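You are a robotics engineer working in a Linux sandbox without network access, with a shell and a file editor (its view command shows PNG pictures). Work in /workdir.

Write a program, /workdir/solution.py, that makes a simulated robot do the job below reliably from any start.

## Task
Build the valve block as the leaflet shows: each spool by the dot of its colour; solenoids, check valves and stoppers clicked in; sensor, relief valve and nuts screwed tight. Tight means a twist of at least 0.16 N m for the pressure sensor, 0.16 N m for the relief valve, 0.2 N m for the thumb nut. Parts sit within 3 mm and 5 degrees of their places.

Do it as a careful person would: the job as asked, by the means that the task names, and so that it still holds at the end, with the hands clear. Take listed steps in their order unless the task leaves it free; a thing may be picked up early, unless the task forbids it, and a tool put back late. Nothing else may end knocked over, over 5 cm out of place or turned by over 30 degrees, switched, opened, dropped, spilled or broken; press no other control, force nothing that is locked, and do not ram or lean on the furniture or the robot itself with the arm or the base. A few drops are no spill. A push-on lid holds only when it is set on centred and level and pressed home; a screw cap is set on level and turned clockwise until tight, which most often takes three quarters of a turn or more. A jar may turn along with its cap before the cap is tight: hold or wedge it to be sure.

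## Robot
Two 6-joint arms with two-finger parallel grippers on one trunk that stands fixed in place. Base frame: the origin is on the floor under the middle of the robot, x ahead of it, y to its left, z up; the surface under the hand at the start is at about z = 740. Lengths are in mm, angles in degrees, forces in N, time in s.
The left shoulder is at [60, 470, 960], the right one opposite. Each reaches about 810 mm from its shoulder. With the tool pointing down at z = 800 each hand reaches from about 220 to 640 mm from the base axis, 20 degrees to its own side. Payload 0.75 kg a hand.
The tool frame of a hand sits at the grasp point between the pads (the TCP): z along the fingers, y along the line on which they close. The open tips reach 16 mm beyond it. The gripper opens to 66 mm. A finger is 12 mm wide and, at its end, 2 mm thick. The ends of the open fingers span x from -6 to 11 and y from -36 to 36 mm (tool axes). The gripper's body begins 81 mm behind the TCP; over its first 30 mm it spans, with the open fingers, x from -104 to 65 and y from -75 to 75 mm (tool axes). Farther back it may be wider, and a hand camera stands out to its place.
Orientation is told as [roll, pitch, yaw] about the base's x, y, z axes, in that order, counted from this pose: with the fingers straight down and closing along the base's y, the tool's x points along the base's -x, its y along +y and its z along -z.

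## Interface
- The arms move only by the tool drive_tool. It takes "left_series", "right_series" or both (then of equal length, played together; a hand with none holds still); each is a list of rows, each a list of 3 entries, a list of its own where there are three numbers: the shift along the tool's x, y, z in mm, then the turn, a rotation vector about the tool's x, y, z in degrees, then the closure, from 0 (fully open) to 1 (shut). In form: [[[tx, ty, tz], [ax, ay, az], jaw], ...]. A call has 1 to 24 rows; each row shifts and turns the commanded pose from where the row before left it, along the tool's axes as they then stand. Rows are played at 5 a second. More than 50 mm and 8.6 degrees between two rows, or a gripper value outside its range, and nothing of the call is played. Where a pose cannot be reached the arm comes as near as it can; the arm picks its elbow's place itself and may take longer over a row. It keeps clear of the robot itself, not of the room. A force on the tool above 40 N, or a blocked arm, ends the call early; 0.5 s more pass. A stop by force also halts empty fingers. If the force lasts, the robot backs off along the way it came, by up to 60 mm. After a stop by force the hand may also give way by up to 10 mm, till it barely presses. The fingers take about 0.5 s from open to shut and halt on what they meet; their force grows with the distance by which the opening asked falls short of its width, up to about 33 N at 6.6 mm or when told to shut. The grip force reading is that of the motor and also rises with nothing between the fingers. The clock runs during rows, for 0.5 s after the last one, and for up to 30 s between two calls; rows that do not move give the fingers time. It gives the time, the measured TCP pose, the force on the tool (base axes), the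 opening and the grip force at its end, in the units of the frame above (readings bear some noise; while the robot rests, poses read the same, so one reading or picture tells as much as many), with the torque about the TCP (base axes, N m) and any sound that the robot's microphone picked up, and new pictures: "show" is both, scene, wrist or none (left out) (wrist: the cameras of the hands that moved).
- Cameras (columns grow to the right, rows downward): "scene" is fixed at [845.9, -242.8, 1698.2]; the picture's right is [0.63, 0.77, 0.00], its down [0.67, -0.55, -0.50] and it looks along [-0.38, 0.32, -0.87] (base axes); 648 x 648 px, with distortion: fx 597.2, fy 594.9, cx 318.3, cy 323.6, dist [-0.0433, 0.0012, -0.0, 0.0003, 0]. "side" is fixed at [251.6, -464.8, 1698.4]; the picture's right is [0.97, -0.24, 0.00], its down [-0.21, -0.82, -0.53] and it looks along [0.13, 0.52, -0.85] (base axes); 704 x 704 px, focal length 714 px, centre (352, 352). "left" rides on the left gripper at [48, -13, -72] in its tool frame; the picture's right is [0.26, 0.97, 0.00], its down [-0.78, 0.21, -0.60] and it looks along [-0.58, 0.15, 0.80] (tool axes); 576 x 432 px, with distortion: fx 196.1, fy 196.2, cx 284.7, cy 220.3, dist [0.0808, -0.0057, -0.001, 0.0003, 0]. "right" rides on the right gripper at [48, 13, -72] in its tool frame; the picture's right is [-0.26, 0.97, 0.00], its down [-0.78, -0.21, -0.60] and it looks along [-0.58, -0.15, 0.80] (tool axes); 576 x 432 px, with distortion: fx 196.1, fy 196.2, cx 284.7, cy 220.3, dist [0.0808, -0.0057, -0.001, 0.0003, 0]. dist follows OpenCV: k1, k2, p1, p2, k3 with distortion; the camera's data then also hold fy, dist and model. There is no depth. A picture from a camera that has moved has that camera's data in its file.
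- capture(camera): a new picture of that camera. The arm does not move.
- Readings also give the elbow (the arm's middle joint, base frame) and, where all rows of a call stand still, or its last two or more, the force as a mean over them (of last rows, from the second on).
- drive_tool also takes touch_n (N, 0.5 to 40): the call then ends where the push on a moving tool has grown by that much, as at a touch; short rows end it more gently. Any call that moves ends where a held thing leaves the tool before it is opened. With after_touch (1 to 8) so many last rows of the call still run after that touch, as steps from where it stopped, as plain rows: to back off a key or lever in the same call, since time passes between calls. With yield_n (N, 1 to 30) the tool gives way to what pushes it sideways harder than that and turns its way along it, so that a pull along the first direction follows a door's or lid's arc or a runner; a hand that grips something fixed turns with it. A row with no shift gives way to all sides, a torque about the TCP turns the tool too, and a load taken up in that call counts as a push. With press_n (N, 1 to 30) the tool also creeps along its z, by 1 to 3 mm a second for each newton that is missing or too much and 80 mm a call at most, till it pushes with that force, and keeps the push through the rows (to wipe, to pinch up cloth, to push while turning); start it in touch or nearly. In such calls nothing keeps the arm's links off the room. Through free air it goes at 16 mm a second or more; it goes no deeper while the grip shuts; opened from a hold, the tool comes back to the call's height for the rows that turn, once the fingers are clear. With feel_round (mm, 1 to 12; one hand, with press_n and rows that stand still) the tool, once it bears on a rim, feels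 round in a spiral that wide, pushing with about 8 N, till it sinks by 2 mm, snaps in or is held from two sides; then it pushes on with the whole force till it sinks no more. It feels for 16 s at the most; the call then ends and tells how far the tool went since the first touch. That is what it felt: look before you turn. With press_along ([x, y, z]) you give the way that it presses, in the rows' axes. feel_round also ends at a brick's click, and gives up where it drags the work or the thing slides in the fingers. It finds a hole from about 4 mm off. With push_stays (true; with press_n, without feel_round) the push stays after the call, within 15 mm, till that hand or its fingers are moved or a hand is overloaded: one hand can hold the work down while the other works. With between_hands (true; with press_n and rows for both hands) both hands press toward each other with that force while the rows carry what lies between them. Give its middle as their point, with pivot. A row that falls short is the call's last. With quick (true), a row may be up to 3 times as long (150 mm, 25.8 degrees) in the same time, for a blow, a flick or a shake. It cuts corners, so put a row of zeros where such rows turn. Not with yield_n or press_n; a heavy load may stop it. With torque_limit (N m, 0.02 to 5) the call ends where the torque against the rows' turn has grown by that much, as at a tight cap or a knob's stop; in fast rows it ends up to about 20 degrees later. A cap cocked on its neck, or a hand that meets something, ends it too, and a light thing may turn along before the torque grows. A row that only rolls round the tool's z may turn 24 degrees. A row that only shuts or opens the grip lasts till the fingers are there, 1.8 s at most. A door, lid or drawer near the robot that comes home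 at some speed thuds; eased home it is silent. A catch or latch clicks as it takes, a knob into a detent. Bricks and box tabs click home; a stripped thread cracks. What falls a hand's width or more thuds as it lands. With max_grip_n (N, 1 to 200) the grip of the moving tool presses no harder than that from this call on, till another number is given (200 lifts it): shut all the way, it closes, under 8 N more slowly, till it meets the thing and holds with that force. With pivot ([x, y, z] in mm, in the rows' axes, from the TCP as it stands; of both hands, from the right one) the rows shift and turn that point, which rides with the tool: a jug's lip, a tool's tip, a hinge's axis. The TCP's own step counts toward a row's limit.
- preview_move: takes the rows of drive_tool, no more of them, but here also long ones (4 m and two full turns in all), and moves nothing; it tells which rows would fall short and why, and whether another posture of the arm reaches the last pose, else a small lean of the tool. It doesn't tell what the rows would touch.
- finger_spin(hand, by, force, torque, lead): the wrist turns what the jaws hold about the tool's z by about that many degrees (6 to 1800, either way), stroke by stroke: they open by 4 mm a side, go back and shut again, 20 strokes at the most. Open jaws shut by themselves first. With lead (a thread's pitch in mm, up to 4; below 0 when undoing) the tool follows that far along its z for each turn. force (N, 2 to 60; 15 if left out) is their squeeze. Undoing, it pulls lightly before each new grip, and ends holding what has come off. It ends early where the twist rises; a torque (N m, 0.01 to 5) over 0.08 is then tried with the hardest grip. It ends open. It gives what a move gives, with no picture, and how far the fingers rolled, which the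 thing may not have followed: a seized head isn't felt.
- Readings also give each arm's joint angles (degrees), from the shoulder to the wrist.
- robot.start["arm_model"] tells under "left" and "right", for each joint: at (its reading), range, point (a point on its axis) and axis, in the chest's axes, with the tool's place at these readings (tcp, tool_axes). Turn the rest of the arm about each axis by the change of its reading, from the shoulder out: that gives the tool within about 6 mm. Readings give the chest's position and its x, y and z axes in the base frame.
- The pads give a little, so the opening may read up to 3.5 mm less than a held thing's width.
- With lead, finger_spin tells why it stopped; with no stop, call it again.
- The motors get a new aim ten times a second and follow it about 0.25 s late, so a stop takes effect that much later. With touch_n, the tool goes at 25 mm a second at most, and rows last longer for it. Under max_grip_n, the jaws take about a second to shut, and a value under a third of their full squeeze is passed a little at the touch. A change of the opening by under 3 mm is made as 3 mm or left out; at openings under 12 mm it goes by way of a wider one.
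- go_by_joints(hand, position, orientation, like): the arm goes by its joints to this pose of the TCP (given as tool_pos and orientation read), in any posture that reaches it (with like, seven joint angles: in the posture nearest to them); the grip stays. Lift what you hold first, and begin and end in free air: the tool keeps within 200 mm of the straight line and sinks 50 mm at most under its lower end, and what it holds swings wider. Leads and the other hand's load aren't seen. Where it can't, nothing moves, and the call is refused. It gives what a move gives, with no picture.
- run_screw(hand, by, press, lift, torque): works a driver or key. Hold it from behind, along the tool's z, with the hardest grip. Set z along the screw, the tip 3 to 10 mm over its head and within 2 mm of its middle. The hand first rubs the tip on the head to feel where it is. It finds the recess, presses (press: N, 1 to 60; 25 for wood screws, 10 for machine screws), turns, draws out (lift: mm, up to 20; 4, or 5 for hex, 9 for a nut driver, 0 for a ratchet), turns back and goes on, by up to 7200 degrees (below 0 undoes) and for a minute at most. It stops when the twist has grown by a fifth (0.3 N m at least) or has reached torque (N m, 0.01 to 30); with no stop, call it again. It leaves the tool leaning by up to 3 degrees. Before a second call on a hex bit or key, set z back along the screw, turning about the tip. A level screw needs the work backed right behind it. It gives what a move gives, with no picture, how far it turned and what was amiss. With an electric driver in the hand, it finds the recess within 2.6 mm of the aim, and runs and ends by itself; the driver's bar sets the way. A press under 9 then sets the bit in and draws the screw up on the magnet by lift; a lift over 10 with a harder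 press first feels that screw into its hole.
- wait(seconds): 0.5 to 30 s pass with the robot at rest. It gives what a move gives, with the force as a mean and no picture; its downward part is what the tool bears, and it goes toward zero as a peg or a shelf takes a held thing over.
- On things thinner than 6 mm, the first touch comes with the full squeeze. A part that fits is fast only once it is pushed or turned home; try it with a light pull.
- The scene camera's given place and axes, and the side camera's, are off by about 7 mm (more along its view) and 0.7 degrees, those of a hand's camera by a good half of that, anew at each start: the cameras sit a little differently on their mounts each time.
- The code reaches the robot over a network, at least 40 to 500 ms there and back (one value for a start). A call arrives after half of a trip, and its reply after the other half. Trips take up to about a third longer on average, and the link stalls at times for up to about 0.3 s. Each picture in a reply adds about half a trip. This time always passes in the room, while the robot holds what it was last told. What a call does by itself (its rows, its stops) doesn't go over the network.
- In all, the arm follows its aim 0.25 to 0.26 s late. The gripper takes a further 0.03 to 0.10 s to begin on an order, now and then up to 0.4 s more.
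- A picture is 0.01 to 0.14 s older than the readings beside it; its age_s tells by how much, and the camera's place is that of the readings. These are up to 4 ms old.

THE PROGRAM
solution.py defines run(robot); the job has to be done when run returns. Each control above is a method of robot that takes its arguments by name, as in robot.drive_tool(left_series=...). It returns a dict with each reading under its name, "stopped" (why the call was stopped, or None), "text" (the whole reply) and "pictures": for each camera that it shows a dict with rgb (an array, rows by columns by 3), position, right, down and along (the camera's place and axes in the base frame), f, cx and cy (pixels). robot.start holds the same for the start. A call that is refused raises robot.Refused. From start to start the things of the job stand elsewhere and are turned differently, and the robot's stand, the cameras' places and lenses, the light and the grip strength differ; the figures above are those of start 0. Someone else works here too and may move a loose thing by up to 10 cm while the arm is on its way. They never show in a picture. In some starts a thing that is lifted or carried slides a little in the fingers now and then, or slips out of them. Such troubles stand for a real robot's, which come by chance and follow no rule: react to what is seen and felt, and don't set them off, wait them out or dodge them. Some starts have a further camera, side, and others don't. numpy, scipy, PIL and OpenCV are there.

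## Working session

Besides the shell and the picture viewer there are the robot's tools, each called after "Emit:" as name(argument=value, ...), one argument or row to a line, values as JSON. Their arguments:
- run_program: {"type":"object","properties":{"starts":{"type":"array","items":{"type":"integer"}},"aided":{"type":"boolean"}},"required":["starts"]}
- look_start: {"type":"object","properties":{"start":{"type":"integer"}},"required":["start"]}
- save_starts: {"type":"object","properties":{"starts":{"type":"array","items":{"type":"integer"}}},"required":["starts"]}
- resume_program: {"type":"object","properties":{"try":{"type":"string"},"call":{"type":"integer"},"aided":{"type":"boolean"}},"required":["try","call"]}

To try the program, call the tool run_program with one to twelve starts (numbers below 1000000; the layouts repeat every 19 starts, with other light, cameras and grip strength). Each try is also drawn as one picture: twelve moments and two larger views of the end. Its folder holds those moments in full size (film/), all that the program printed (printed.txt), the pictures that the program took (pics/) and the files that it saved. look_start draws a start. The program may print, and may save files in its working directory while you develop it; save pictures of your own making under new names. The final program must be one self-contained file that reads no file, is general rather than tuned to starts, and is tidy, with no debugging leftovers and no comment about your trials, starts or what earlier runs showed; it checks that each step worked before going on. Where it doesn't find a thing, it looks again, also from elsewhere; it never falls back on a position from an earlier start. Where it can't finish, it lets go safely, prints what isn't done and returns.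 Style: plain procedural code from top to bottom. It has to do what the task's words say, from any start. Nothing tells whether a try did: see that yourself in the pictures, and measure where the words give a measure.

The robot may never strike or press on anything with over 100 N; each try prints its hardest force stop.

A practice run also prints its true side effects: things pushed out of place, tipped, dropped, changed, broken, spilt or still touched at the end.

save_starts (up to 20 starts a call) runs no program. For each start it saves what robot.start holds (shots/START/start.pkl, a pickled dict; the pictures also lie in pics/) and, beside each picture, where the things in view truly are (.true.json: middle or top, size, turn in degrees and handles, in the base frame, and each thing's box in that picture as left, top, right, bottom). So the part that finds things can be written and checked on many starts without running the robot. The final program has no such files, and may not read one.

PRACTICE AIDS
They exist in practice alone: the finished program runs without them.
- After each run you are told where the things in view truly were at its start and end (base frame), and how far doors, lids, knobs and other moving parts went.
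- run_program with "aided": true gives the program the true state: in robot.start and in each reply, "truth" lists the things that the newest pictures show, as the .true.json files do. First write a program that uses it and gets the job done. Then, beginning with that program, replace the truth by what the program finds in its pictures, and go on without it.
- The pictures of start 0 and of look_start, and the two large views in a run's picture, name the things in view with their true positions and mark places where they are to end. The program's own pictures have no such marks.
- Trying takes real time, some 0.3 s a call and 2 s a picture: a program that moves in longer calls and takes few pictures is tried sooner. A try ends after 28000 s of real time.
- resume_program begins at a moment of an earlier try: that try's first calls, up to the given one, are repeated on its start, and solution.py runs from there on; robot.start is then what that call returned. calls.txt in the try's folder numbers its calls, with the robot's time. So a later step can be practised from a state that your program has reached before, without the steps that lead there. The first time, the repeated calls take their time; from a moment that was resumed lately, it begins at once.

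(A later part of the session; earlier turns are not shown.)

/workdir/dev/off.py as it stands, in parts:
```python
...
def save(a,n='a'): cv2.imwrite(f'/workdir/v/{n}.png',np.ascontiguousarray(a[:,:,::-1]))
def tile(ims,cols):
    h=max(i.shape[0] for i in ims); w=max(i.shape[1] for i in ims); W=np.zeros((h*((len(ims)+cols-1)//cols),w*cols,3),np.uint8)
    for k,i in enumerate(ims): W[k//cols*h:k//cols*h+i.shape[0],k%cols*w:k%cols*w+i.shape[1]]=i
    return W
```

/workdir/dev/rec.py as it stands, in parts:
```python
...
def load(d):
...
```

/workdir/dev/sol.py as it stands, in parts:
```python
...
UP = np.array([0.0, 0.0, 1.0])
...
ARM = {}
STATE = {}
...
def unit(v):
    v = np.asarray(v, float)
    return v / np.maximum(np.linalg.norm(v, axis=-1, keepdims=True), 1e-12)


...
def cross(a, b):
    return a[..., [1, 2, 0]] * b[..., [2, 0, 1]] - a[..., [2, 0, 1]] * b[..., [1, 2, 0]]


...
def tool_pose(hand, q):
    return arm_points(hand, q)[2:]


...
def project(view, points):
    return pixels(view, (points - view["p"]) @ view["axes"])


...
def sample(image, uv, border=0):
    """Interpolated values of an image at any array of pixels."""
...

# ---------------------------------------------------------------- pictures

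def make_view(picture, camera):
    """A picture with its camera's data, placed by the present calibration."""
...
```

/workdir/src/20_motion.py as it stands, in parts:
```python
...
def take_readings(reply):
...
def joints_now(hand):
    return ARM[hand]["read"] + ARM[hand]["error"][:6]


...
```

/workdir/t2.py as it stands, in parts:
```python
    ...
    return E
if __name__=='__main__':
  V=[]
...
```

Emit:
run_program(
  starts=[0,10],
  aided=true,
)

```text
start 0: the program ran to its end; ended at 367 s after 164 calls; force stops 0; side effects: none; picture: runs/005_start0/film.png
truly, at the start (base frame, mm): red spool middle [460.0, 346.0, 768.0], turned -90.0 degrees; blue spool middle [609.0, 486.0, 764.0], turned -44.0 degrees; red spool middle [485.0, 253.0, 764.0], turned -166.0 degrees; blue spool middle [460.0, 404.0, 768.0], turned -90.0 degrees; oil strainer middle [553.0, 138.0, 763.0], turned -94.0 degrees; retaining strap middle [320.0, 100.0, 758.0], turned -90.0 degrees; shift solenoid middle [675.0, 340.0, 754.0], turned -20.0 degrees; shift solenoid middle [277.0, 328.0, 754.0], turned 5.0 degrees; shift solenoid middle [353.0, 258.0, 754.0], turned 97.0 degrees; shift solenoid middle [597.0, 97.0, 754.0], turned -82.0 degrees; check valve middle [363.0, -65.0, 748.0], turned -12.0 degrees; port stopper middle [542.0, 52.0, 751.0], turned -148.0 degrees; thumb nut middle [305.0, -83.0, 753.0], turned -144.0 degrees; check valve middle [357.0, -234.0, 748.0], turned -83.0 degrees; port stopper middle [344.0, -133.0, 751.0], turned -49.0 degrees; thumb nut middle [351.0, -300.0, 753.0], turned -10.0 degrees
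truly, at the end (base frame, mm): red spool middle [460.0, 346.0, 768.0], turned -90.0 degrees; blue spool middle [609.0, 486.0, 764.0], turned -44.0 degrees; red spool middle [485.0, 253.0, 764.0], turned -166.0 degrees; blue spool middle [460.0, 404.0, 768.0], turned -90.0 degrees; oil strainer middle [553.0, 138.0, 763.0], turned -94.0 degrees; retaining strap middle [320.0, 100.0, 758.0], turned -90.0 degrees; shift solenoid middle [675.0, 340.0, 754.0], turned -20.0 degrees; shift solenoid middle [277.0, 328.0, 754.0], turned 5.0 degrees; shift solenoid middle [353.0, 258.0, 754.0], turned 97.0 degrees; shift solenoid middle [597.0, 97.0, 754.0], turned -82.0 degrees; check valve middle [363.0, -65.0, 748.0], turned -12.0 degrees; port stopper middle [542.0, 52.0, 751.0], turned -148.0 degrees; thumb nut middle [305.0, -83.0, 753.0], turned -144.0 degrees; check valve middle [357.0, -234.0, 748.0], turned -83.0 degrees; port stopper middle [344.0, -133.0, 751.0], turned -49.0 degrees; thumb nut middle [351.0, -300.0, 753.0], turned -10.0 degrees

start 10: the program ran to its end; ended at 149 s after 73 calls; force stops 0; side effects: none; picture: runs/005_start10/film.png
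truly, at the start (base frame, mm): red spool middle [341.0, 62.0, 764.0], turned -148.0 degrees; blue spool middle [373.0, 256.0, 764.0], turned -48.0 degrees; red spool middle [267.0, -10.0, 764.0], turned -67.0 degrees; blue spool middle [521.0, 231.0, 764.0], turned 88.0 degrees; oil strainer middle [348.0, -210.0, 759.0], turned 89.0 degrees; retaining strap middle [320.0, -200.0, 758.0], turned -90.0 degrees; shift solenoid middle [708.0, 148.0, 754.0], turned -29.0 degrees; shift solenoid middle [598.0, -131.0, 754.0], turned 100.0 degrees; shift solenoid middle [559.0, -239.0, 754.0], turned 18.0 degrees; shift solenoid middle [611.0, 136.0, 754.0], turned 161.0 degrees; check valve middle [402.0, -356.0, 748.0], turned -40.0 degrees; port stopper middle [382.0, -532.0, 751.0], turned -44.0 degrees; thumb nut middle [574.0, -322.0, 753.0], turned 31.0 degrees; check valve middle [458.0, -478.0, 759.0], turned -90.0 degrees; port stopper middle [343.0, -408.0, 751.0], turned 29.0 degrees; thumb nut middle [313.0, -358.0, 753.0], turned 30.0 degrees
truly, at the end (base frame, mm): red spool middle [341.0, 62.0, 764.0], turned -148.0 degrees; blue spool middle [373.0, 256.0, 764.0], turned -48.0 degrees; red spool middle [267.0, -10.0, 764.0], turned -67.0 degrees; blue spool middle [521.0, 231.0, 764.0], turned 88.0 degrees; oil strainer middle [348.0, -210.0, 759.0], turned 89.0 degrees; retaining strap middle [320.0, -200.0, 758.0], turned -90.0 degrees; shift solenoid middle [708.0, 148.0, 754.0], turned -29.0 degrees; shift solenoid middle [598.0, -131.0, 754.0], turned 100.0 degrees; shift solenoid middle [559.0, -239.0, 754.0], turned 18.0 degrees; shift solenoid middle [611.0, 136.0, 754.0], turned 161.0 degrees; check valve middle [402.0, -356.0, 748.0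], turned -40.0 degrees; port stopper middle [382.0, -532.0, 751.0], turned -44.0 degrees; thumb nut middle [574.0, -322.0, 753.0], turned 31.0 degrees; check valve middle [458.0, -478.0, 759.0], turned -90.0 degrees; port stopper middle [343.0, -408.0, 751.0], turned 29.0 degrees; thumb nut middle [313.0, -358.0, 753.0], turned 30.0 degrees
```

```bash
cd /workdir; cat runs/005_start10/log.txt | cut -c1-200
```

```text
[4|5] scene block True
[4|5] scene long tray True
[4|5] scene short tray True
[4|5] side block True
[4|5] side long tray False
[4|5] side short tray True
[4|5] [1.31 0.82 0.57 0.44 0.23] {'block': array([ 449.88, -194.79,  796.91,   -0.29]), 'long tray': array([ 493.49, -475.55,  756.89,   -0.34]), 'short tray': array([496.81,  79.5 , 757.06,  -0.36])}
[5|12] left [59. 55. 40.  1. 45. -2.] [True, False] [0.3  0.13] [-0.34 -0.23 -0.02  1.18 -0.58  0.02  1.8   0.49 -1.52  0.02 -0.04 -0.01] 0.19258785247802734
[6|18] left [  73.   49.   47.  -32.   57. -126.] [True, True] [0.21 0.61] [ 0.02 -0.3   0.25  0.09 -1.08  1.05  2.   -1.43 -2.41  0.23  0.13 -0.01] 0.11802029609680176
[7|24] left [ 30.  13. 113.  48.  26. -69.] [False, False, True] [0.65 0.38] [ 0.09  0.01 -0.04  0.04 -1.12  1.16  1.86 -1.74 -3.94  0.26  0.14 -0.  ] 0.1346602439880371
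[8|26] left [ 47.  56.  29.  29.  66. -48.] [True, False] [0.35 1.38] [ 0.13  0.06 -0.07 -0.08 -1.15  1.27  1.94 -1.86 -4.1   0.26  0.08 -0.01] 0.09359192848205566
[9|29] left [41. 39. 55.  1. 77. -4.] [False, False, True] [1.44 0.95] [ 0.1   0.01 -0.02 -0.   -1.14  1.18  1.88 -1.82 -4.24  0.26  0.15 -0.  ] 0.13477110862731934
[10|31] left [ 71.  52.  36. -29.  62.  48.] [True, True] [0.8  0.78] [ 0.11 -0.04  0.03 -0.   -1.17  1.16  1.81 -1.54 -4.02  0.33  0.18 -0.01] 0.13315582275390625
[11|36] left [ 46.  48.  49.  32.  57. 125.] [True, True] [1.42 0.76] [ 0.16 -0.04  0.06  0.   -1.17  1.28  1.78 -1.31 -4.04  0.35  0.19 -0.01] 0.15860915184020996
[13|44] right [34. 30. 73.  0. 77.  4.] [True, False] [0.77 0.15] [-0.88 -0.31 -0.19  1.77 -1.29  0.65  0.31 -1.04 -0.38 -0.03 -0.03  0.01] 0.27259039878845215
[14|49] right [  18.   57.   34.   31.  114. -126.] [True, True] [1.81 1.11] [-0.73 -0.11  0.2   2.11 -1.67  0.5  -2.88 -2.55 -3.51  0.35 -0.39  0.01] 0.18781518936157227
[15|53] right [ 56. -10. 137. -54.  32. -97.] [True, True] [0.89 0.87] [-0.6  -0.06  0.01  1.98 -1.71  0.55 -2.59 -2.28 -3.68  0.5  -0.44  0.01] 0.17215299606323242
[17|60] right [-20. -11. 144.  61.  25. -87.] [True] [1.75 5.36] [-0.61  0.21 -0.27  2.12 -1.63  0.53 -2.95 -2.64 -4.14  0.5  -0.4   0.02] 0.08911514282226562
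[18|63] right [-2. 20. 86.  0. 75. -2.] [True] [5.89 2.12] [-0.61  0.04 -0.12  2.13 -1.81  0.55 -2.61 -2.79 -3.54  0.34 -0.44  0.02] 0.06087303161621094
[19|67] right [ 10.  -7. 135.  54.  37.  90.] [True, False] [2.05 1.62] [-0.64  0.22 -0.26  2.24 -1.76  0.49 -3.16 -2.85 -4.05  0.36 -0.27  0.02] 0.15612578392028809
[20|72] right [ 53.   7. 122. -56.  39.  95.] [True, True] [1.53 1.23] [-0.66  0.26 -0.26  2.25 -1.75  0.44 -3.43 -2.79 -4.1   0.4  -0.2   0.01] 0.11734557151794434
[21|75] {'block': array([ 451.6 , -197.66,  795.96,    0.17]), 'long tray': array([ 497.05, -477.93,  755.48,    0.25]), 'short tray': array([495.34,  77.31, 756.17,   0.16])} [1.59 0.87 0.7  0.28 0.5
[24|81] j0 +0.3 lag [-0.42 -0.   -0.7  -0.35  0.54  0.05] q [-0.12 -0.   -0.7  -0.35  0.54  0.05] p [ 2.98 -0.59  3.3 ] F [-0.2 -0.9  0.1] None
[25|82] j0 +0.3 lag [-0.49 -0.01 -0.68 -0.35  0.53  0.03] q [ 0.11 -0.01 -0.68 -0.35  0.53  0.03] p [2.02 0.95 3.25] F [-0.4 -0.7  0.8] None
[26|83] j0 +0.3 lag [-0.32  0.03 -0.63 -0.46  0.25  0.13] q [ 0.58  0.03 -0.63 -0.46  0.25  0.13] p [0.82 4.12 2.67] F [1.  0.4 0.1] None
[27|84] j0 +0.3 lag [-0.49  0.09 -0.59 -0.37  0.72  0.13] q [ 0.71  0.09 -0.59 -0.37  0.72  0.13] p [-1.54  4.22  2.05] F [-1.5 -1.   0.7] None
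[28|85] j0 -0.3 lag [-0.15  0.13 -0.62 -0.34  0.75 -0.04] q [ 0.75  0.13 -0.62 -0.34  0.75 -0.04] p [-1.74  4.55  1.9 ] F [-0.8 -1.1 -0.5] None
[29|86] j0 -0.3 lag [ 0.17  0.12 -0.6  -0.36  0.31 -0.  ] q [ 0.77  0.12 -0.6  -0.36  0.31 -0.  ] p [-0.59  5.4   1.82] F [-0.8  0.4  0.6] None
[30|88] j0 -0.3 lag [ 0.13  0.13 -0.61 -0.35  0.52  0.04] q [ 0.43  0.13 -0.61 -0.35  0.52  0.04] p [0.18 2.73 1.81] F [-0.6  0.2  0.1] None
[31|89] j0 -0.3 lag [ 0.3   0.15 -0.61 -0.45  0.54  0.04] q [ 0.3   0.15 -0.61 -0.45  0.54  0.04] p [0.81 1.6  1.71] F [-2.1 -0.9  0.5] None
[32|90] j1 -0.5 lag [ 0.27  0.64 -0.6  -0.43  0.36  0.05] q [ 0.27  0.14 -0.6  -0.43  0.36  0.05] p [1.37 1.73 1.67] F [2.1 0.5 0.5] None
[33|91] j1 -0.5 lag [ 0.2   1.12 -0.57 -0.46  0.31  0.1 ] q [ 0.2   0.12 -0.57 -0.46  0.31  0.1 ] p [1.72 1.24 1.72] F [ 1.8  2.2 -0.6] None
[34|92] j1 -0.5 lag [ 0.18  1.21 -0.53 -0.29  0.32  0.1 ] q [ 0.18 -0.29 -0.53 -0.29  0.32  0.1 ] p [1.85 1.71 4.68] F [ 2.   2.3 -0.8] None
[35|93] j1 -0.5 lag [ 0.18  1.2  -0.53 -0.48  0.34  0.24] q [ 0.18 -0.8  -0.53 -0.48  0.34  0.24] p [2.73 1.59 8.71] F [ 1.8  1.6 -1.1] None
[36|94] j1 -0.5 lag [ 0.13  1.31 -0.54 -0.29  0.43  0.04] q [ 0.13 -1.19 -0.54 -0.29  0.43  0.04] p [ 2.93  1.88 11.86] F [ 0.4  0.6 -1. ] None
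[37|96] j1 +0.5 lag [ 0.13  0.75 -0.56 -0.31  0.62  0.05] q [ 0.13 -1.25 -0.56 -0.31  0.62  0.05] p [ 2.54  1.6  12.33] F [ 0.4  0.4 -0.4] None
[38|96] j1 +0.5 lag [ 0.13  0.24 -0.54 -0.46  0.43  0.07] q [ 0.13 -1.26 -0.54 -0.46  0.43  0.07] p [ 3.3   1.45 12.4 ] F [ 0.1 -0.4  0. ] None
[39|98] j1 +0.5 lag [ 0.12  0.02 -0.51 -0.4   0.55  0.06] q [ 0.12 -0.98 -0.51 -0.4   0.55  0.06] p [ 2.38  1.09 10.04] F [-0.8 -0.7  0. ] None
[40|99] j1 +0.5 lag [ 0.11 -0.09 -0.5  -0.35  0.34  0.08] q [ 0.11 -0.59 -0.5  -0.35  0.34  0.08] p [2.43 1.21 6.97] F [-0.2 -0.1  0.6] None
[41|100] j1 +0.5 lag [ 0.1  -0.16 -0.52 -0.27  0.23  0.01] q [ 0.1  -0.16 -0.52 -0.27  0.23  0.01] p [2.18 1.27 3.69] F [-0.4  0.   0. ] None
[42|101] j2 -0.5 lag [ 0.1  -0.01 -0.   -0.35  0.4   0.23] q [ 0.1  -0.01 -0.5  -0.35  0.4   0.23] p [1.52 0.58 2.38] F [-1.7 -0.9  0.1] None
[43|102] j2 -0.5 lag [ 0.11  0.01  0.21 -0.4   0.1   0.21] q [ 0.11  0.01 -0.79 -0.4   0.1   0.21] p [3.88 1.88 3.61] F [-1.2 -0.2  0.5] None
[44|103] j2 -0.5 lag [ 0.1   0.18 -0.28 -0.38  0.54  0.18] q [ 0.1   0.18 -1.78 -0.38  0.54  0.18] p [7.32 3.94 6.9 ] F [-2.1 -1.9  0.6] None
[45|104] j2 -0.5 lag [ 0.09  0.2   0.07 -0.39  0.3   0.18] q [ 0.09  0.2  -1.93 -0.39  0.3   0.18] p [8.82 4.7  7.51] F [-1.6 -0.4  0.5] None
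[46|106] j2 +0.5 lag [ 0.08  0.2  -0.48 -0.49  0.33  0.14] q [ 0.08  0.2  -1.98 -0.49  0.33  0.14] p [9.2  4.46 7.79] F [0.3 0.1 0.4] None
[47|107] j2 +0.5 lag [ 0.11  0.2  -0.7  -0.38  0.43  0.14] q [ 0.11  0.2  -1.7  -0.38  0.43  0.14] p [7.17 3.87 6.36] F [0.5 0.2 0.7] None
[48|108] j2 +0.5 lag [ 0.1   0.19 -0.9  -0.29  0.45  0.06] q [ 0.1   0.19 -1.4  -0.29  0.45  0.06] p [5.53 3.12 5.04] F [0.  0.  0.3] None
[49|109] j2 +0.5 lag [ 0.09  0.19 -0.91 -0.26  0.31 -0.01] q [ 0.09  0.19 -0.91 -0.26  0.31 -0.01] p [3.48 1.91 2.7 ] F [0.4 0.4 0.9] None
[50|110] j4 +0.4 lag [ 0.07  0.21 -0.74 -0.2   0.15 -0.08] q [ 0.07  0.21 -0.74 -0.2   0.55 -0.08] p [1.83 1.03 1.81] F [ 0.7  0.3 -0.1] None
[51|111] j4 +0.4 lag [ 0.08  0.2  -0.71 -0.3   0.35 -0.06] q [ 0.08  0.2  -0.71 -0.3   1.15 -0.06] p [ 0.04 -0.32  1.78] F [-0.4 -0.4  0.3] None
[52|112] j4 +0.4 lag [ 0.09  0.21 -0.5  -0.3  -0.06 -0.06] q [ 0.09  0.21 -0.5  -0.3   1.14 -0.06] p [-1.02 -0.92  0.71] F [1.6 1.2 1.1] None
[53|113] j4 -0.4 lag [ 0.02  0.21 -0.48 -0.27  0.42 -0.05] q [ 0.02  0.21 -0.48 -0.27  1.22 -0.05] p [-1.12 -1.49  0.66] F [-0.2 -0.8  0.6] None
[54|114] j4 -0.4 lag [ 0.02  0.21 -0.49 -0.28  0.56 -0.04] q [ 0.02  0.21 -0.49 -0.28  0.96 -0.04] p [-0.31 -1.03  0.66] F [-0.7  0.5  0.2] None
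[55|116] j4 -0.4 lag [ 0.01  0.21 -0.51 -0.26  0.86 -0.1 ] q [ 0.01  0.21 -0.51 -0.26  0.86 -0.1 ] p [ 0.09 -0.79  0.72] F [-1.9 -0.2  1.2] None
[56|120] wait lag [ 0.01  0.22 -0.59 -0.29  0.83 -0.09] q [ 0.01  0.22 -0.59 -0.29  0.83 -0.09] p [ 0.59 -0.6   1.  ] F [-1.  -0.8  0.6] None
[57|124] touch lag [ 0.03 -2.3  -1.61 -0.68  3.82  0.26] q [ 0.03  6.09  1.71 -0.68 -7.89  0.26] p [  4.24   0.56 -55.31] F [ 0.9 -1.7  0.1] stopped in row 14 (right hand): the force on the tool chang
[57|124]  0], [0.0, 1.0, 0.0], [0.0, 0.0, 1.0]]
stopped in row 14 (right hand): the force on the tool changed by as much as was asked; the commanded pose now lies on the row's line, as far along as the tool got
[58|125] still lag [ 0.03 -2.31 -1.61 -0.68  3.83  0.26] q [ 0.03  6.08  1.71 -0.68 -7.89  0.26] p [  4.24   0.56 -55.26] F [ 0.7  0.1 -0.3] None
[59|127] up lag [ 0.03  0.72  0.51 -0.01 -0.29  0.04] q [ 0.03  0.72  0.51 -0.01 -0.29  0.04] p [-2.92 -1.47 -7.94] F [ 0.3  0.3 -0.7] None
[60|128] gbj lag [ 0.01  0.7   0.52 -0.14 -0.32  0.04] q [ 0.01  0.7   0.52 -0.14 -0.32  0.04] p [-2.56 -1.89 -7.79] F [1.  1.1 0.1] None
[61|129] still lag [ 0.03  0.7   0.51 -0.19 -0.3   0.03] q [ 0.03  0.7   0.51 -0.19 -0.3   0.03] p [-2.62 -1.94 -7.8 ] F [-0.2  0.2 -0.4] None
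[62|132] touch lag [ 0.07 -2.79 -0.72 -0.13  3.99  0.03] q [ 0.07  5.6   2.6  -0.13 -7.72  0.03] p [ -1.13  -0.48 -55.27] F [-0.4  0.7  4.8] stopped in row 13 (right hand): the force on the tool chang
[62|132]  [0.0, 1.0, 0.0], [-0.0001, 0.0, 1.0]]
stopped in row 13 (right hand): the force on the tool changed by as much as was asked; the commanded pose now lies on the row's line, as far along as the tool got
[63|134] still lag [ 0.08 -2.81 -0.68 -0.17  3.93  0.06] q [ 0.08  5.58  2.64 -0.17 -7.78  0.06] p [ -1.14  -0.48 -55.27] F [-0.2 -0.4  1.9] None
[64|135] up lag [ 0.08  0.89  0.4   0.03  0.21 -0.14] q [ 0.08  0.89  0.4   0.03  0.21 -0.14] p [-4.37 -1.76 -8.74] F [ 0.3  0.1 -1.1] None
[65|136] gbj lag [ 0.04  0.88  0.35 -0.   -0.09 -0.15] q [ 0.04  0.88  0.35 -0.   -0.09 -0.15] p [-3.01 -1.43 -8.47] F [-0.2  0.2  0.5] None
[66|137] still lag [ 0.02  0.88  0.37  0.04 -0.13 -0.19] q [ 0.02  0.88  0.37  0.04 -0.13 -0.19] p [-2.95 -1.43 -8.51] F [-0.8  0.   0.1] None
[67|139] down lag [ 0.07  0.34  0.18 -0.06  0.22 -0.  ] q [ 0.07  4.75  2.55 -0.06 -6.56 -0.  ] p [ -2.59  -1.1  -48.41] F [0.5 0.  0.9] None
[68|142] press lag [ 0.    1.06  0.48 -0.06 -0.91 -0.06] q [ 0.    5.47  2.85 -0.06 -7.69 -0.06] p [ -2.16  -1.45 -55.25] F [ 0.6 -0.2  3. ] None
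[68|142]  right_elbow: [233.0, -364.2, 1189.0]
right joints allow a turn about the tool's z of: [140.0, -200.0]
chest position: [-0.1, 0.0, 959.9]
chest axes: [[1.0, 0.0, 0.0], [0.0, 1.0, 0.0], [0.0, 0.0, 1.0]]
[69|143] still lag [ 0.    1.06  0.48 -0.06 -0.91 -0.06] q [ 0.    5.47  2.85 -0.06 -7.69 -0.06] p [ -2.16  -1.45 -55.25] F [0.7 0.6 4.2] None
[70|146] press lag [-0.    0.91  0.71 -0.07 -1.27 -0.05] q [-0.    5.32  3.08 -0.07 -8.05 -0.05] p [ -2.08  -1.47 -55.15] F [-5.6 -2.9 20.1] None
[70|146]  233.0, -364.2, 1189.0]
right joints allow a turn about the tool's z of: [140.0, -200.0]
chest position: [-0.5, 0.1, 959.9]
chest axes: [[1.0, 0.0, 0.0004], [0.0, 1.0, -0.0001], [-0.0004, 0.0001, 1.0]]
[71|147] still lag [-0.    0.91  0.71 -0.07 -1.27 -0.05] q [-0.    5.32  3.08 -0.07 -8.05 -0.05] p [ -2.08  -1.47 -55.15] F [-5.9 -2.9 19.6] None
[72|149] up lag [ 0.    2.24  1.17 -0.06 -1.26 -0.07] q [ 0.    2.24  1.17 -0.06 -1.26 -0.07] p [ -5.82  -3.66 -22.7 ] F [ 1.2 -0.1 -1.9] None
[73|149] right hand would fall short: row 1 (row 1: joint 5 at its end (1 is at the shoulder); short by 601.0 mm and 0.0 degrees; no clear posture reaches the last pose from here)
```

```bash
cd /workdir; tail -22 runs/005_start0/log.txt | cut -c1-170 | grep -v 'True\|False'; cat > t8.py <<'E'
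from dev.off import *
L=load('runs/005_start0'); A,S=pickle.load(open('runs/005_start0/cal.pkl','rb')); ARM.update(A); STATE.update(S)
def views(L):
    out=[]
    for e in L:
        take_readings(e['rep'])
        for c,p in e['rep']['pictures'].items():
            v=make_view(pic(p),c); v['n']=e['n']; v['note']=e['note']; out.append(v)
    return out
V=views(L)
def side_view(v,tg,axis=None,k=5,half=38):
    # virtual pinhole looking at tg, with axis upward
    d=unit(tg-v['p']); up=UP if axis is None else axis; r=unit(np.cross(d,up)); u=np.cross(r,d)
    g=np.arange(-half,half,1/k); X=tg+g[None,:,None]*r-g[:,None,None]*u
    return cv2.remap(v['rgb'],project(v,X).astype(np.float32),None,cv2.INTER_CUBIC)
if __name__=='__main__':
    ims=[];cnt={}
    for v in V:
        if 'tg' in v['note']:
            tg=v['note']['tg']; im=side_view(v,tg,k=3.2); cv2.putText(im,str(v['n']),(2,12),0,.45,(255,255,0)); ims.append(im)
    save(tile(ims,8))
    print([(v['n'],v['camera']) for v in V if 'tg' not in v['note']][-18:])
E
python3 t8.py
```

```text
[20|73] {'block': array([448.36, 100.9 , 796.94,   0.38]), 'long tray': array([ 494.59, -178.58,  756.57,    0.31]), 'short tray': array([491.43, 376.51, 757.13,   0.37])
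[141|312] leaflet [ 29.8   32.31  78.58 -29.34  16.53  33.98]
[142|316] leaflet [ 42.03  52.5   41.45 -30.58  37.15  38.29]
[146|327] left 44 44.0 0.1
[147|329] left 25 24.9 0.0
[148|331] left 10 10.1 0.1
[149|333] left 0 0.0 26.1
[152|338] right 44 44.0 0.1
[153|340] right 25 24.9 0.0
[154|342] right 10 10.1 0.1
[155|344] right 0 0.0 25.8
[156|346] show [ 60.3  -34.59 117.07 -95.61  59.65 106.9 ]
[158|351] show [  60.3   -34.59  117.07  -95.61   59.65 -163.1 ]
[161|360] show [ 60.3  -34.59 117.07 -95.61  59.65  16.9 ]
[(17, 'right'), (18, 'right'), (19, 'right'), (142, 'left'), (143, 'left'), (145, 'left'), (146, 'left'), (147, 'left'), (148, 'left'), (149, 'left'), (151, 'right'), (152, 'right'), (153, 'right'), (154, 'right'), (155, 'right'), (158, 'side'), (161, 'side'), (164, 'side')]
```

View /workdir/v/a.png

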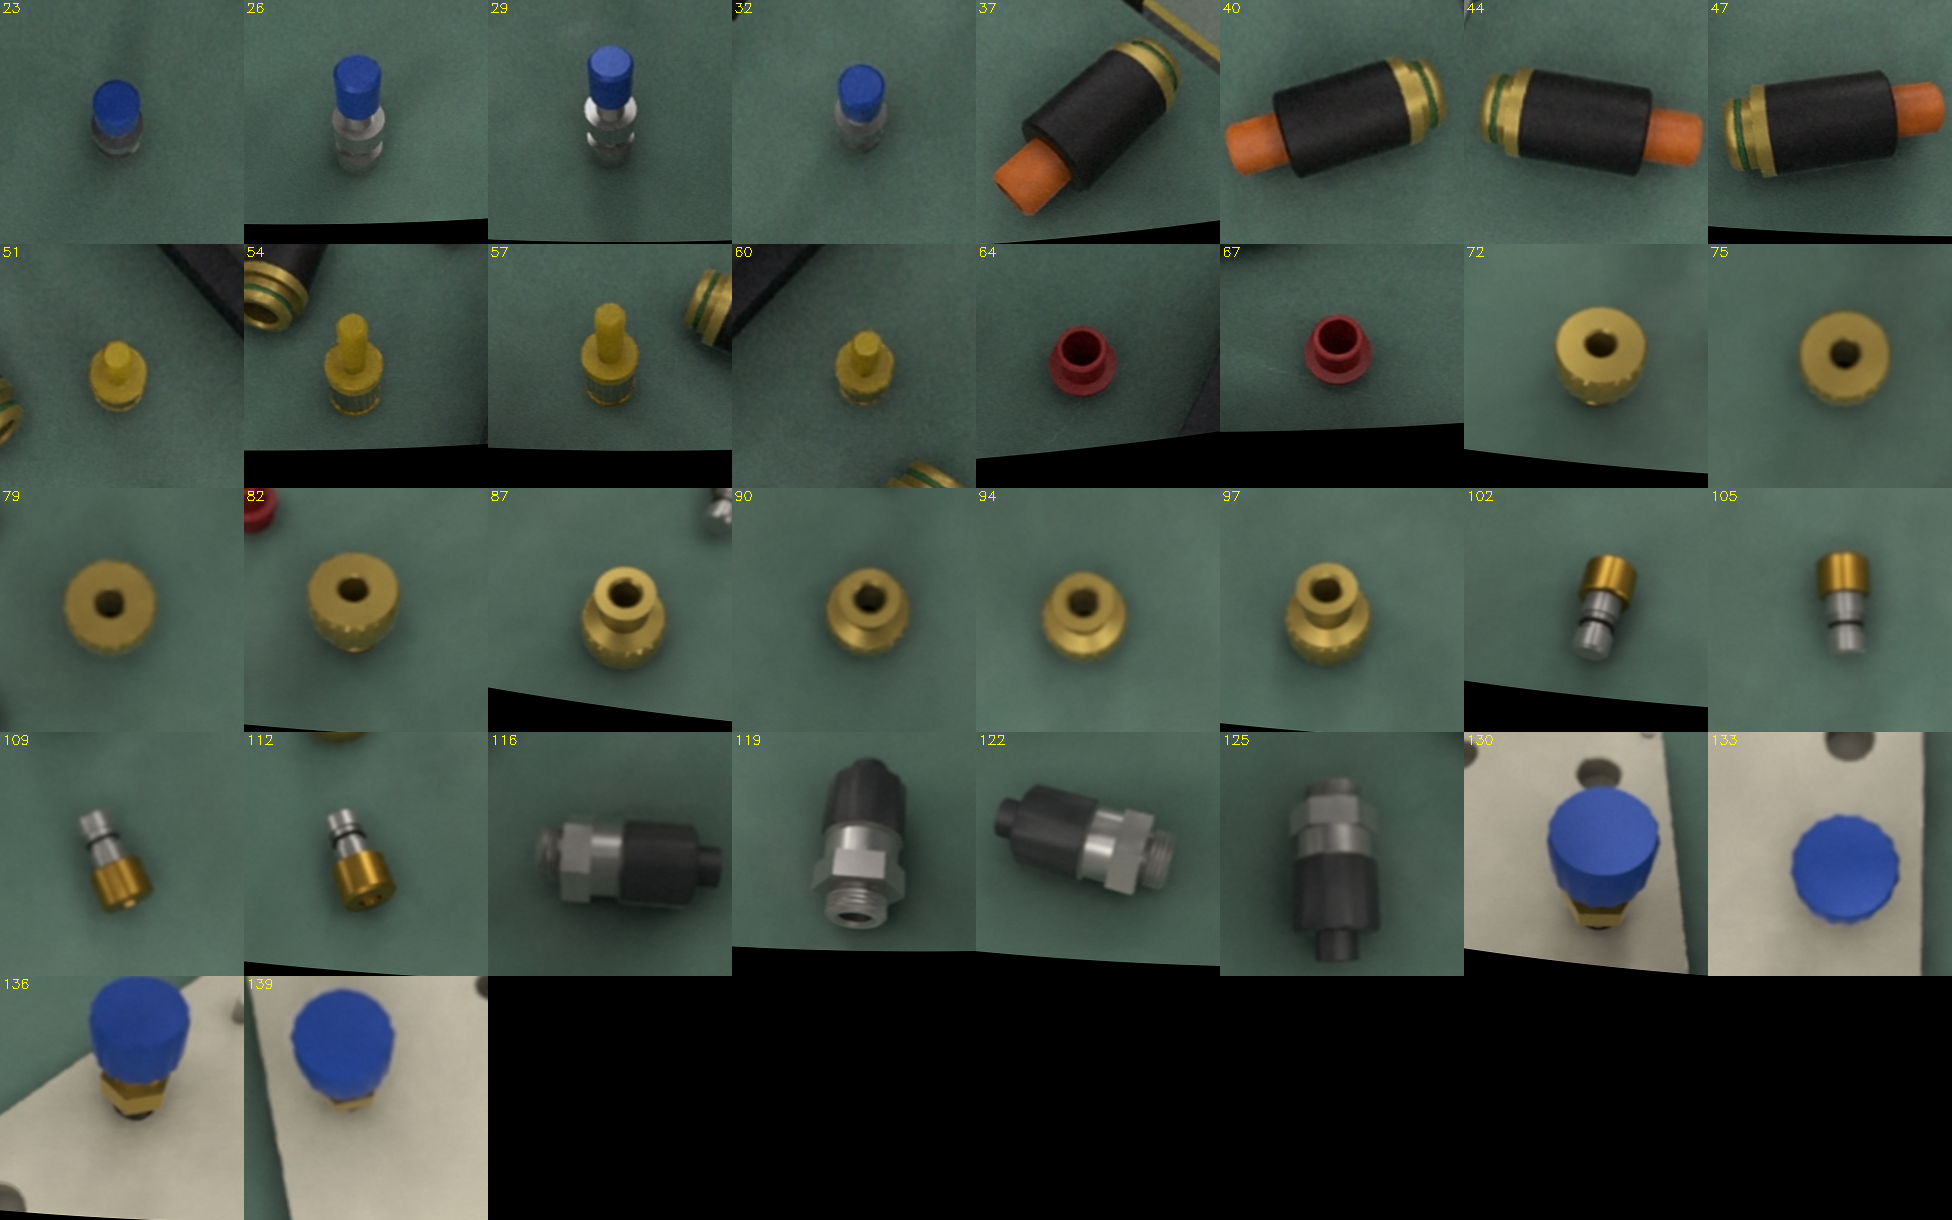

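```bash
cd /workdir; cat > t9.py <<'E'
from t8 import *
v=[v for v in V if v['n']==142][0]; w=[v for v in V if v['n']==143][0]
a=cv2.resize(np.rot90(v['rgb'],2),None,fx=1.7,fy=1.7,interpolation=cv2.INTER_CUBIC);b=cv2.resize(np.rot90(w['rgb'],2),None,fx=1.7,fy=1.7,interpolation=cv2.INTER_CUBIC)
im=[]
for n in (158,161,164):
    v=[v for v in V if v['n']==n][0]; p,A=tool_pose('right',L[n-1]['rep'] and (take_readings(L[n-1]['rep']),joints_now('right'))[1])
    d=A.T@unit(p-v['p']); u=A[:,1] if abs(d[0])>abs(d[1]) else A[:,0]
    g=np.arange(-160,160,.5); z=np.arange(-290,40,.5); X=p+g[None,:,None]*u+z[:,None,None]*A[:,2]
    i=cv2.remap(v['rgb'],project(v,X).astype(np.float32),None,cv2.INTER_CUBIC); i=(255*(i/255.)**.55).astype(np.uint8)
    for t in range(-150,151,50): cv2.line(i,((t+160)*2,0),((t+160)*2,700),(255,255,0),1); cv2.putText(i,str(t),((t+160)*2+2,650),0,.4,(255,0,0))
    for t in range(-250,1,50): cv2.line(i,(0,(t+290)*2),(700,(t+290)*2),(255,255,0),1); cv2.putText(i,str(t),(2,(t+290)*2),0,.4,(255,0,0))
    print(n,d,np.linalg.norm(p-v['p'])); im.append(i)
save(tile([np.hstack([a,b]),np.hstack(im)],1))
E
python3 t9.py
```

```text
158 [ 1.   -0.01  0.07] 432.5037065775228
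161 [-0.02 -1.    0.07] 431.14081011707765
164 [0.01 1.   0.06] 430.2613904867782
```

View /workdir/v/a.png

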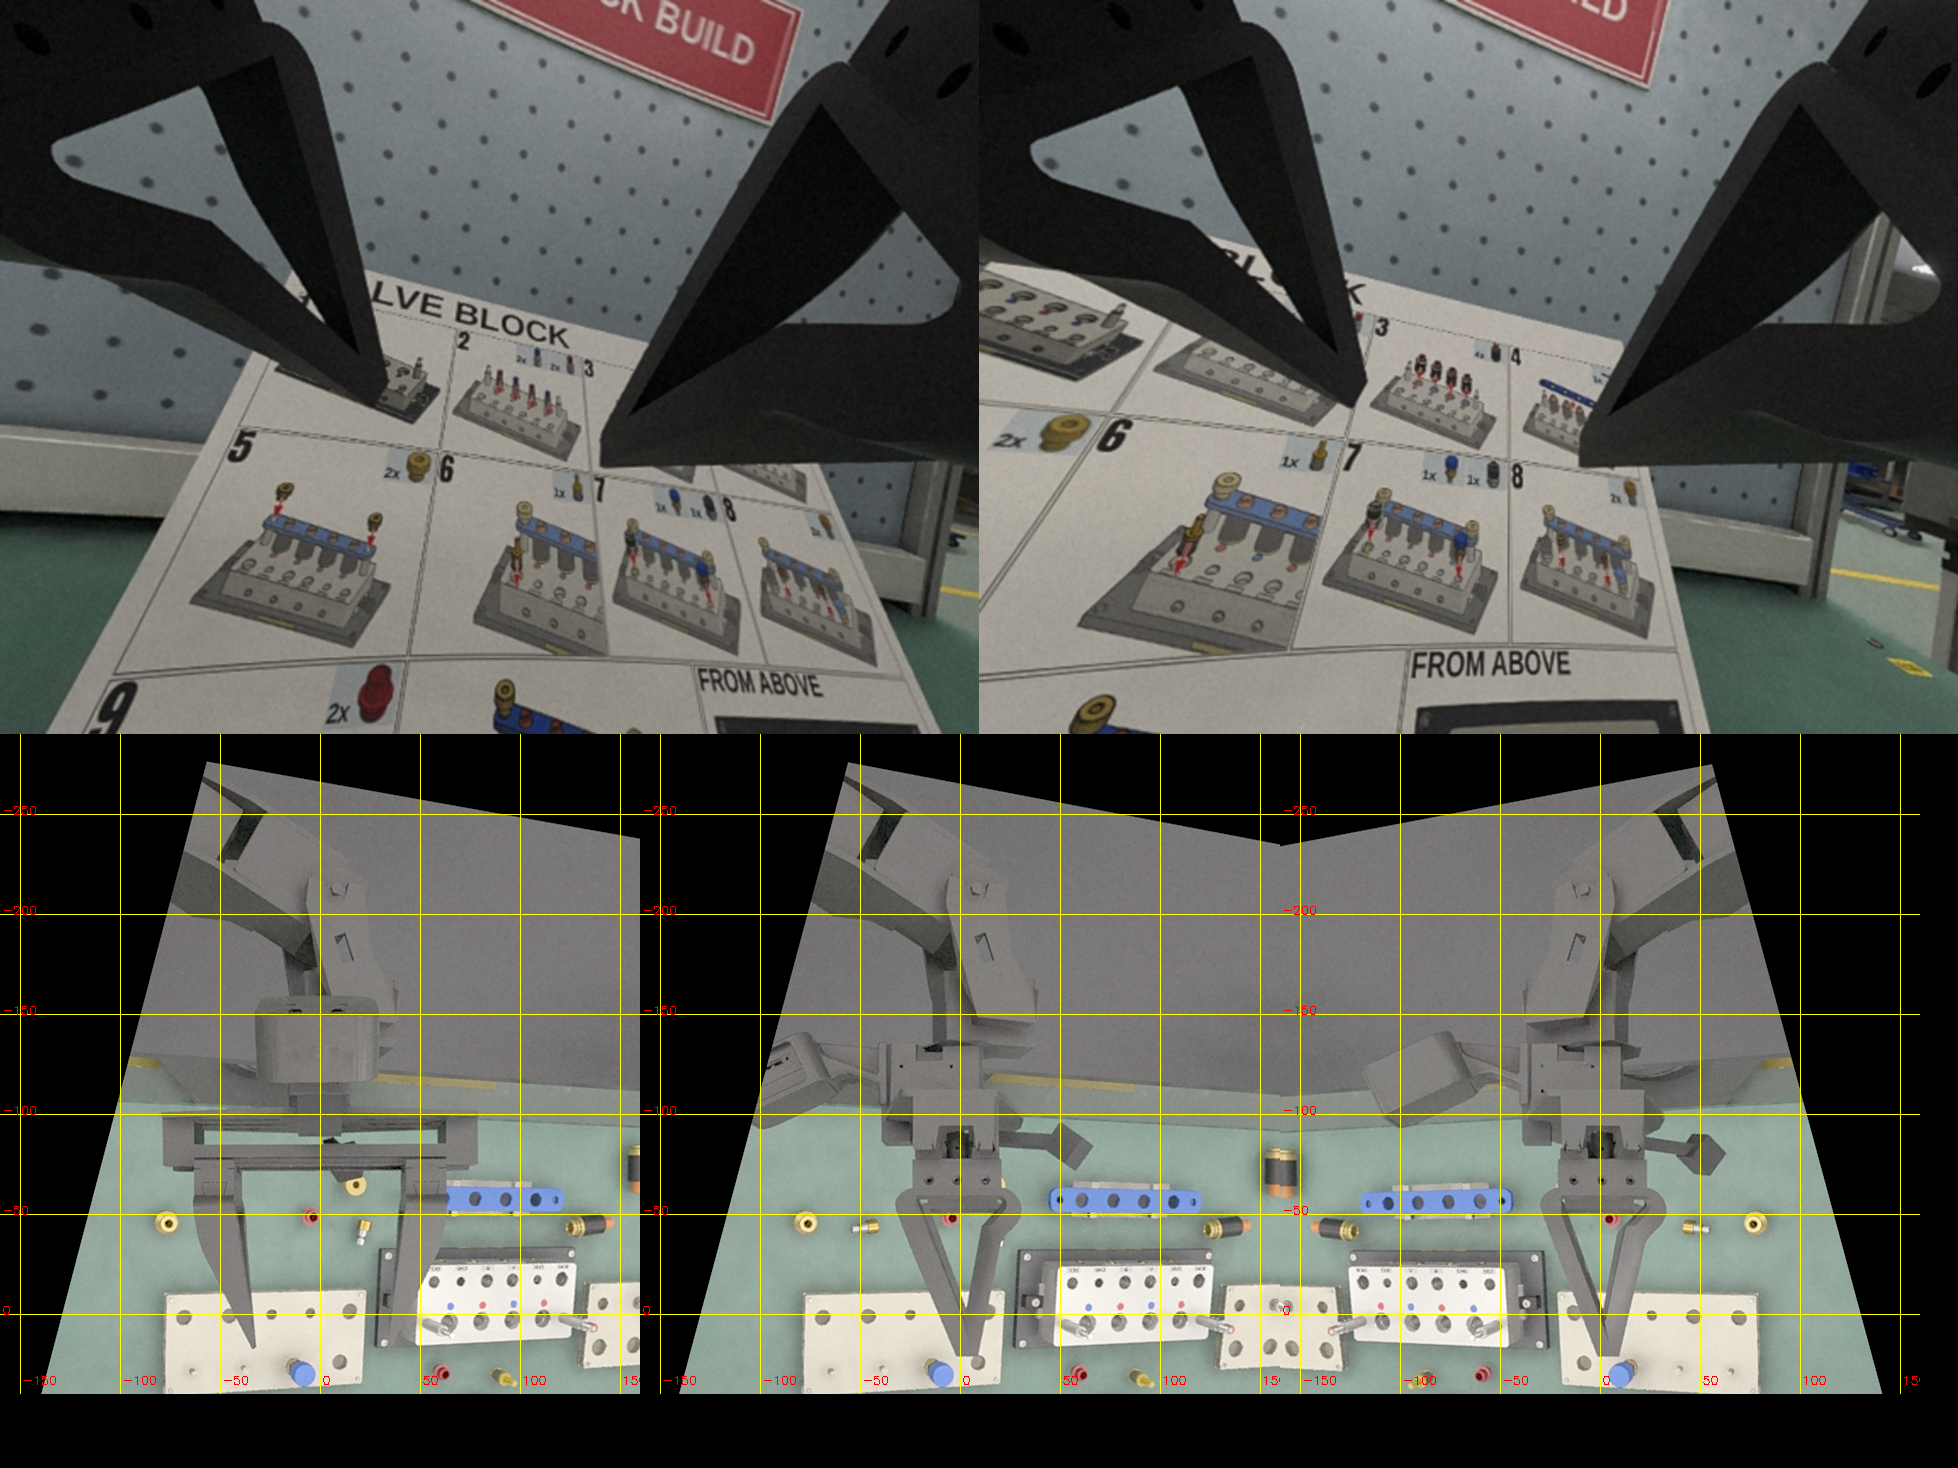

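```bash
cd /workdir; cat > t10.py <<'E'
from t8 import *
vs=[v for v in V if 145<=v['n']<=155]
# visual hull of each finger in its own frame (x, y outward from the inner face, z)
xs,ys,zs=np.arange(-35,35,.5),np.arange(-3,35,.5),np.arange(-70,22,.5)
out=[]
for f in (1,-1):
    X=np.stack(np.meshgrid(xs,ys,zs,indexing='ij'),-1); keep=np.ones(X.shape[:3],bool)
    for v in vs:
        if v['width']<5: continue
        h=v['camera']; p,A=tool_pose(h,v['read']+ARM[h]['error'][:6]); P=X*[1,f,1]+[0,f*v['width']/2,0]
        g=cv2.GaussianBlur(v['rgb'][...,1].astype(np.float32),(0,0),.5); uv=project(v,p+P@A.T)
        keep&=(sample(g,uv,0)<58)
    a=keep[:,6:12].any(1).T; b=keep.any(0).T
    for m,off,lab in ((a,35,'x'),(b,3,'y')):
        im=cv2.resize((m*120).astype(np.uint8),None,fx=4,fy=4,interpolation=cv2.INTER_NEAREST); im=np.dstack([im]*3)
        for t in range(-30,35,10): cv2.line(im,((t+off)*8,0),((t+off)*8,999),(255,255,0) if t else (255,0,0))
        for t in range(-60,22,10): cv2.line(im,(0,(t+70)*8),(999,(t+70)*8),(255,255,0) if t else (255,0,0))
        out.append(im)
    for z in (16,15,14,12,8,4,0,-5,-10,-20,-30,-40,-50):
        k=keep[:,:,int((z+70)*2)]; i=np.nonzero(k[:,6:9].all(1))[0]; j=np.nonzero(k.any(0))[0]
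        if len(i): print(f,z,'x',xs[i[0]],xs[i[-1]],'y',ys[j[0]],ys[j[-1]],end=' | ')
    print()
save(cv2.resize(np.hstack(out),None,fx=.6,fy=.6,interpolation=cv2.INTER_AREA),'b')
ims=[]
for v in vs:
    if v['width']>5 and v['width']<20 or 40<v['width']<50: continue
    h=v['camera']; p,A=tool_pose(h,v['read']+ARM[h]['error'][:6]); im=(255*(v['rgb']/255.)**.5).astype(np.uint8); im=cv2.resize(im,None,fx=2,fy=2,interpolation=cv2.INTER_CUBIC)
    for f in (1,-1):
        for x in (-6,0,6,11):
            for z in (16,0):
                u=project(v,p+A@[x,f*v['width']/2,z])*2+.5; cv2.circle(im,tuple(u.round().astype(int).tolist()),2,(255,0,0) if x else (255,255,0),-1)
    ims.append(im[270:620,330:850])
b=cv2.imread('v/b.png')[:,:,::-1]
a=tile(ims,3); W=np.zeros((a.shape[0]+b.shape[0],a.shape[1],3),np.uint8); W[:a.shape[0]]=a; W[a.shape[0]:,:b.shape[1]]=b; save(W)
E
python3 t10.py
```

```text
(no output)
```

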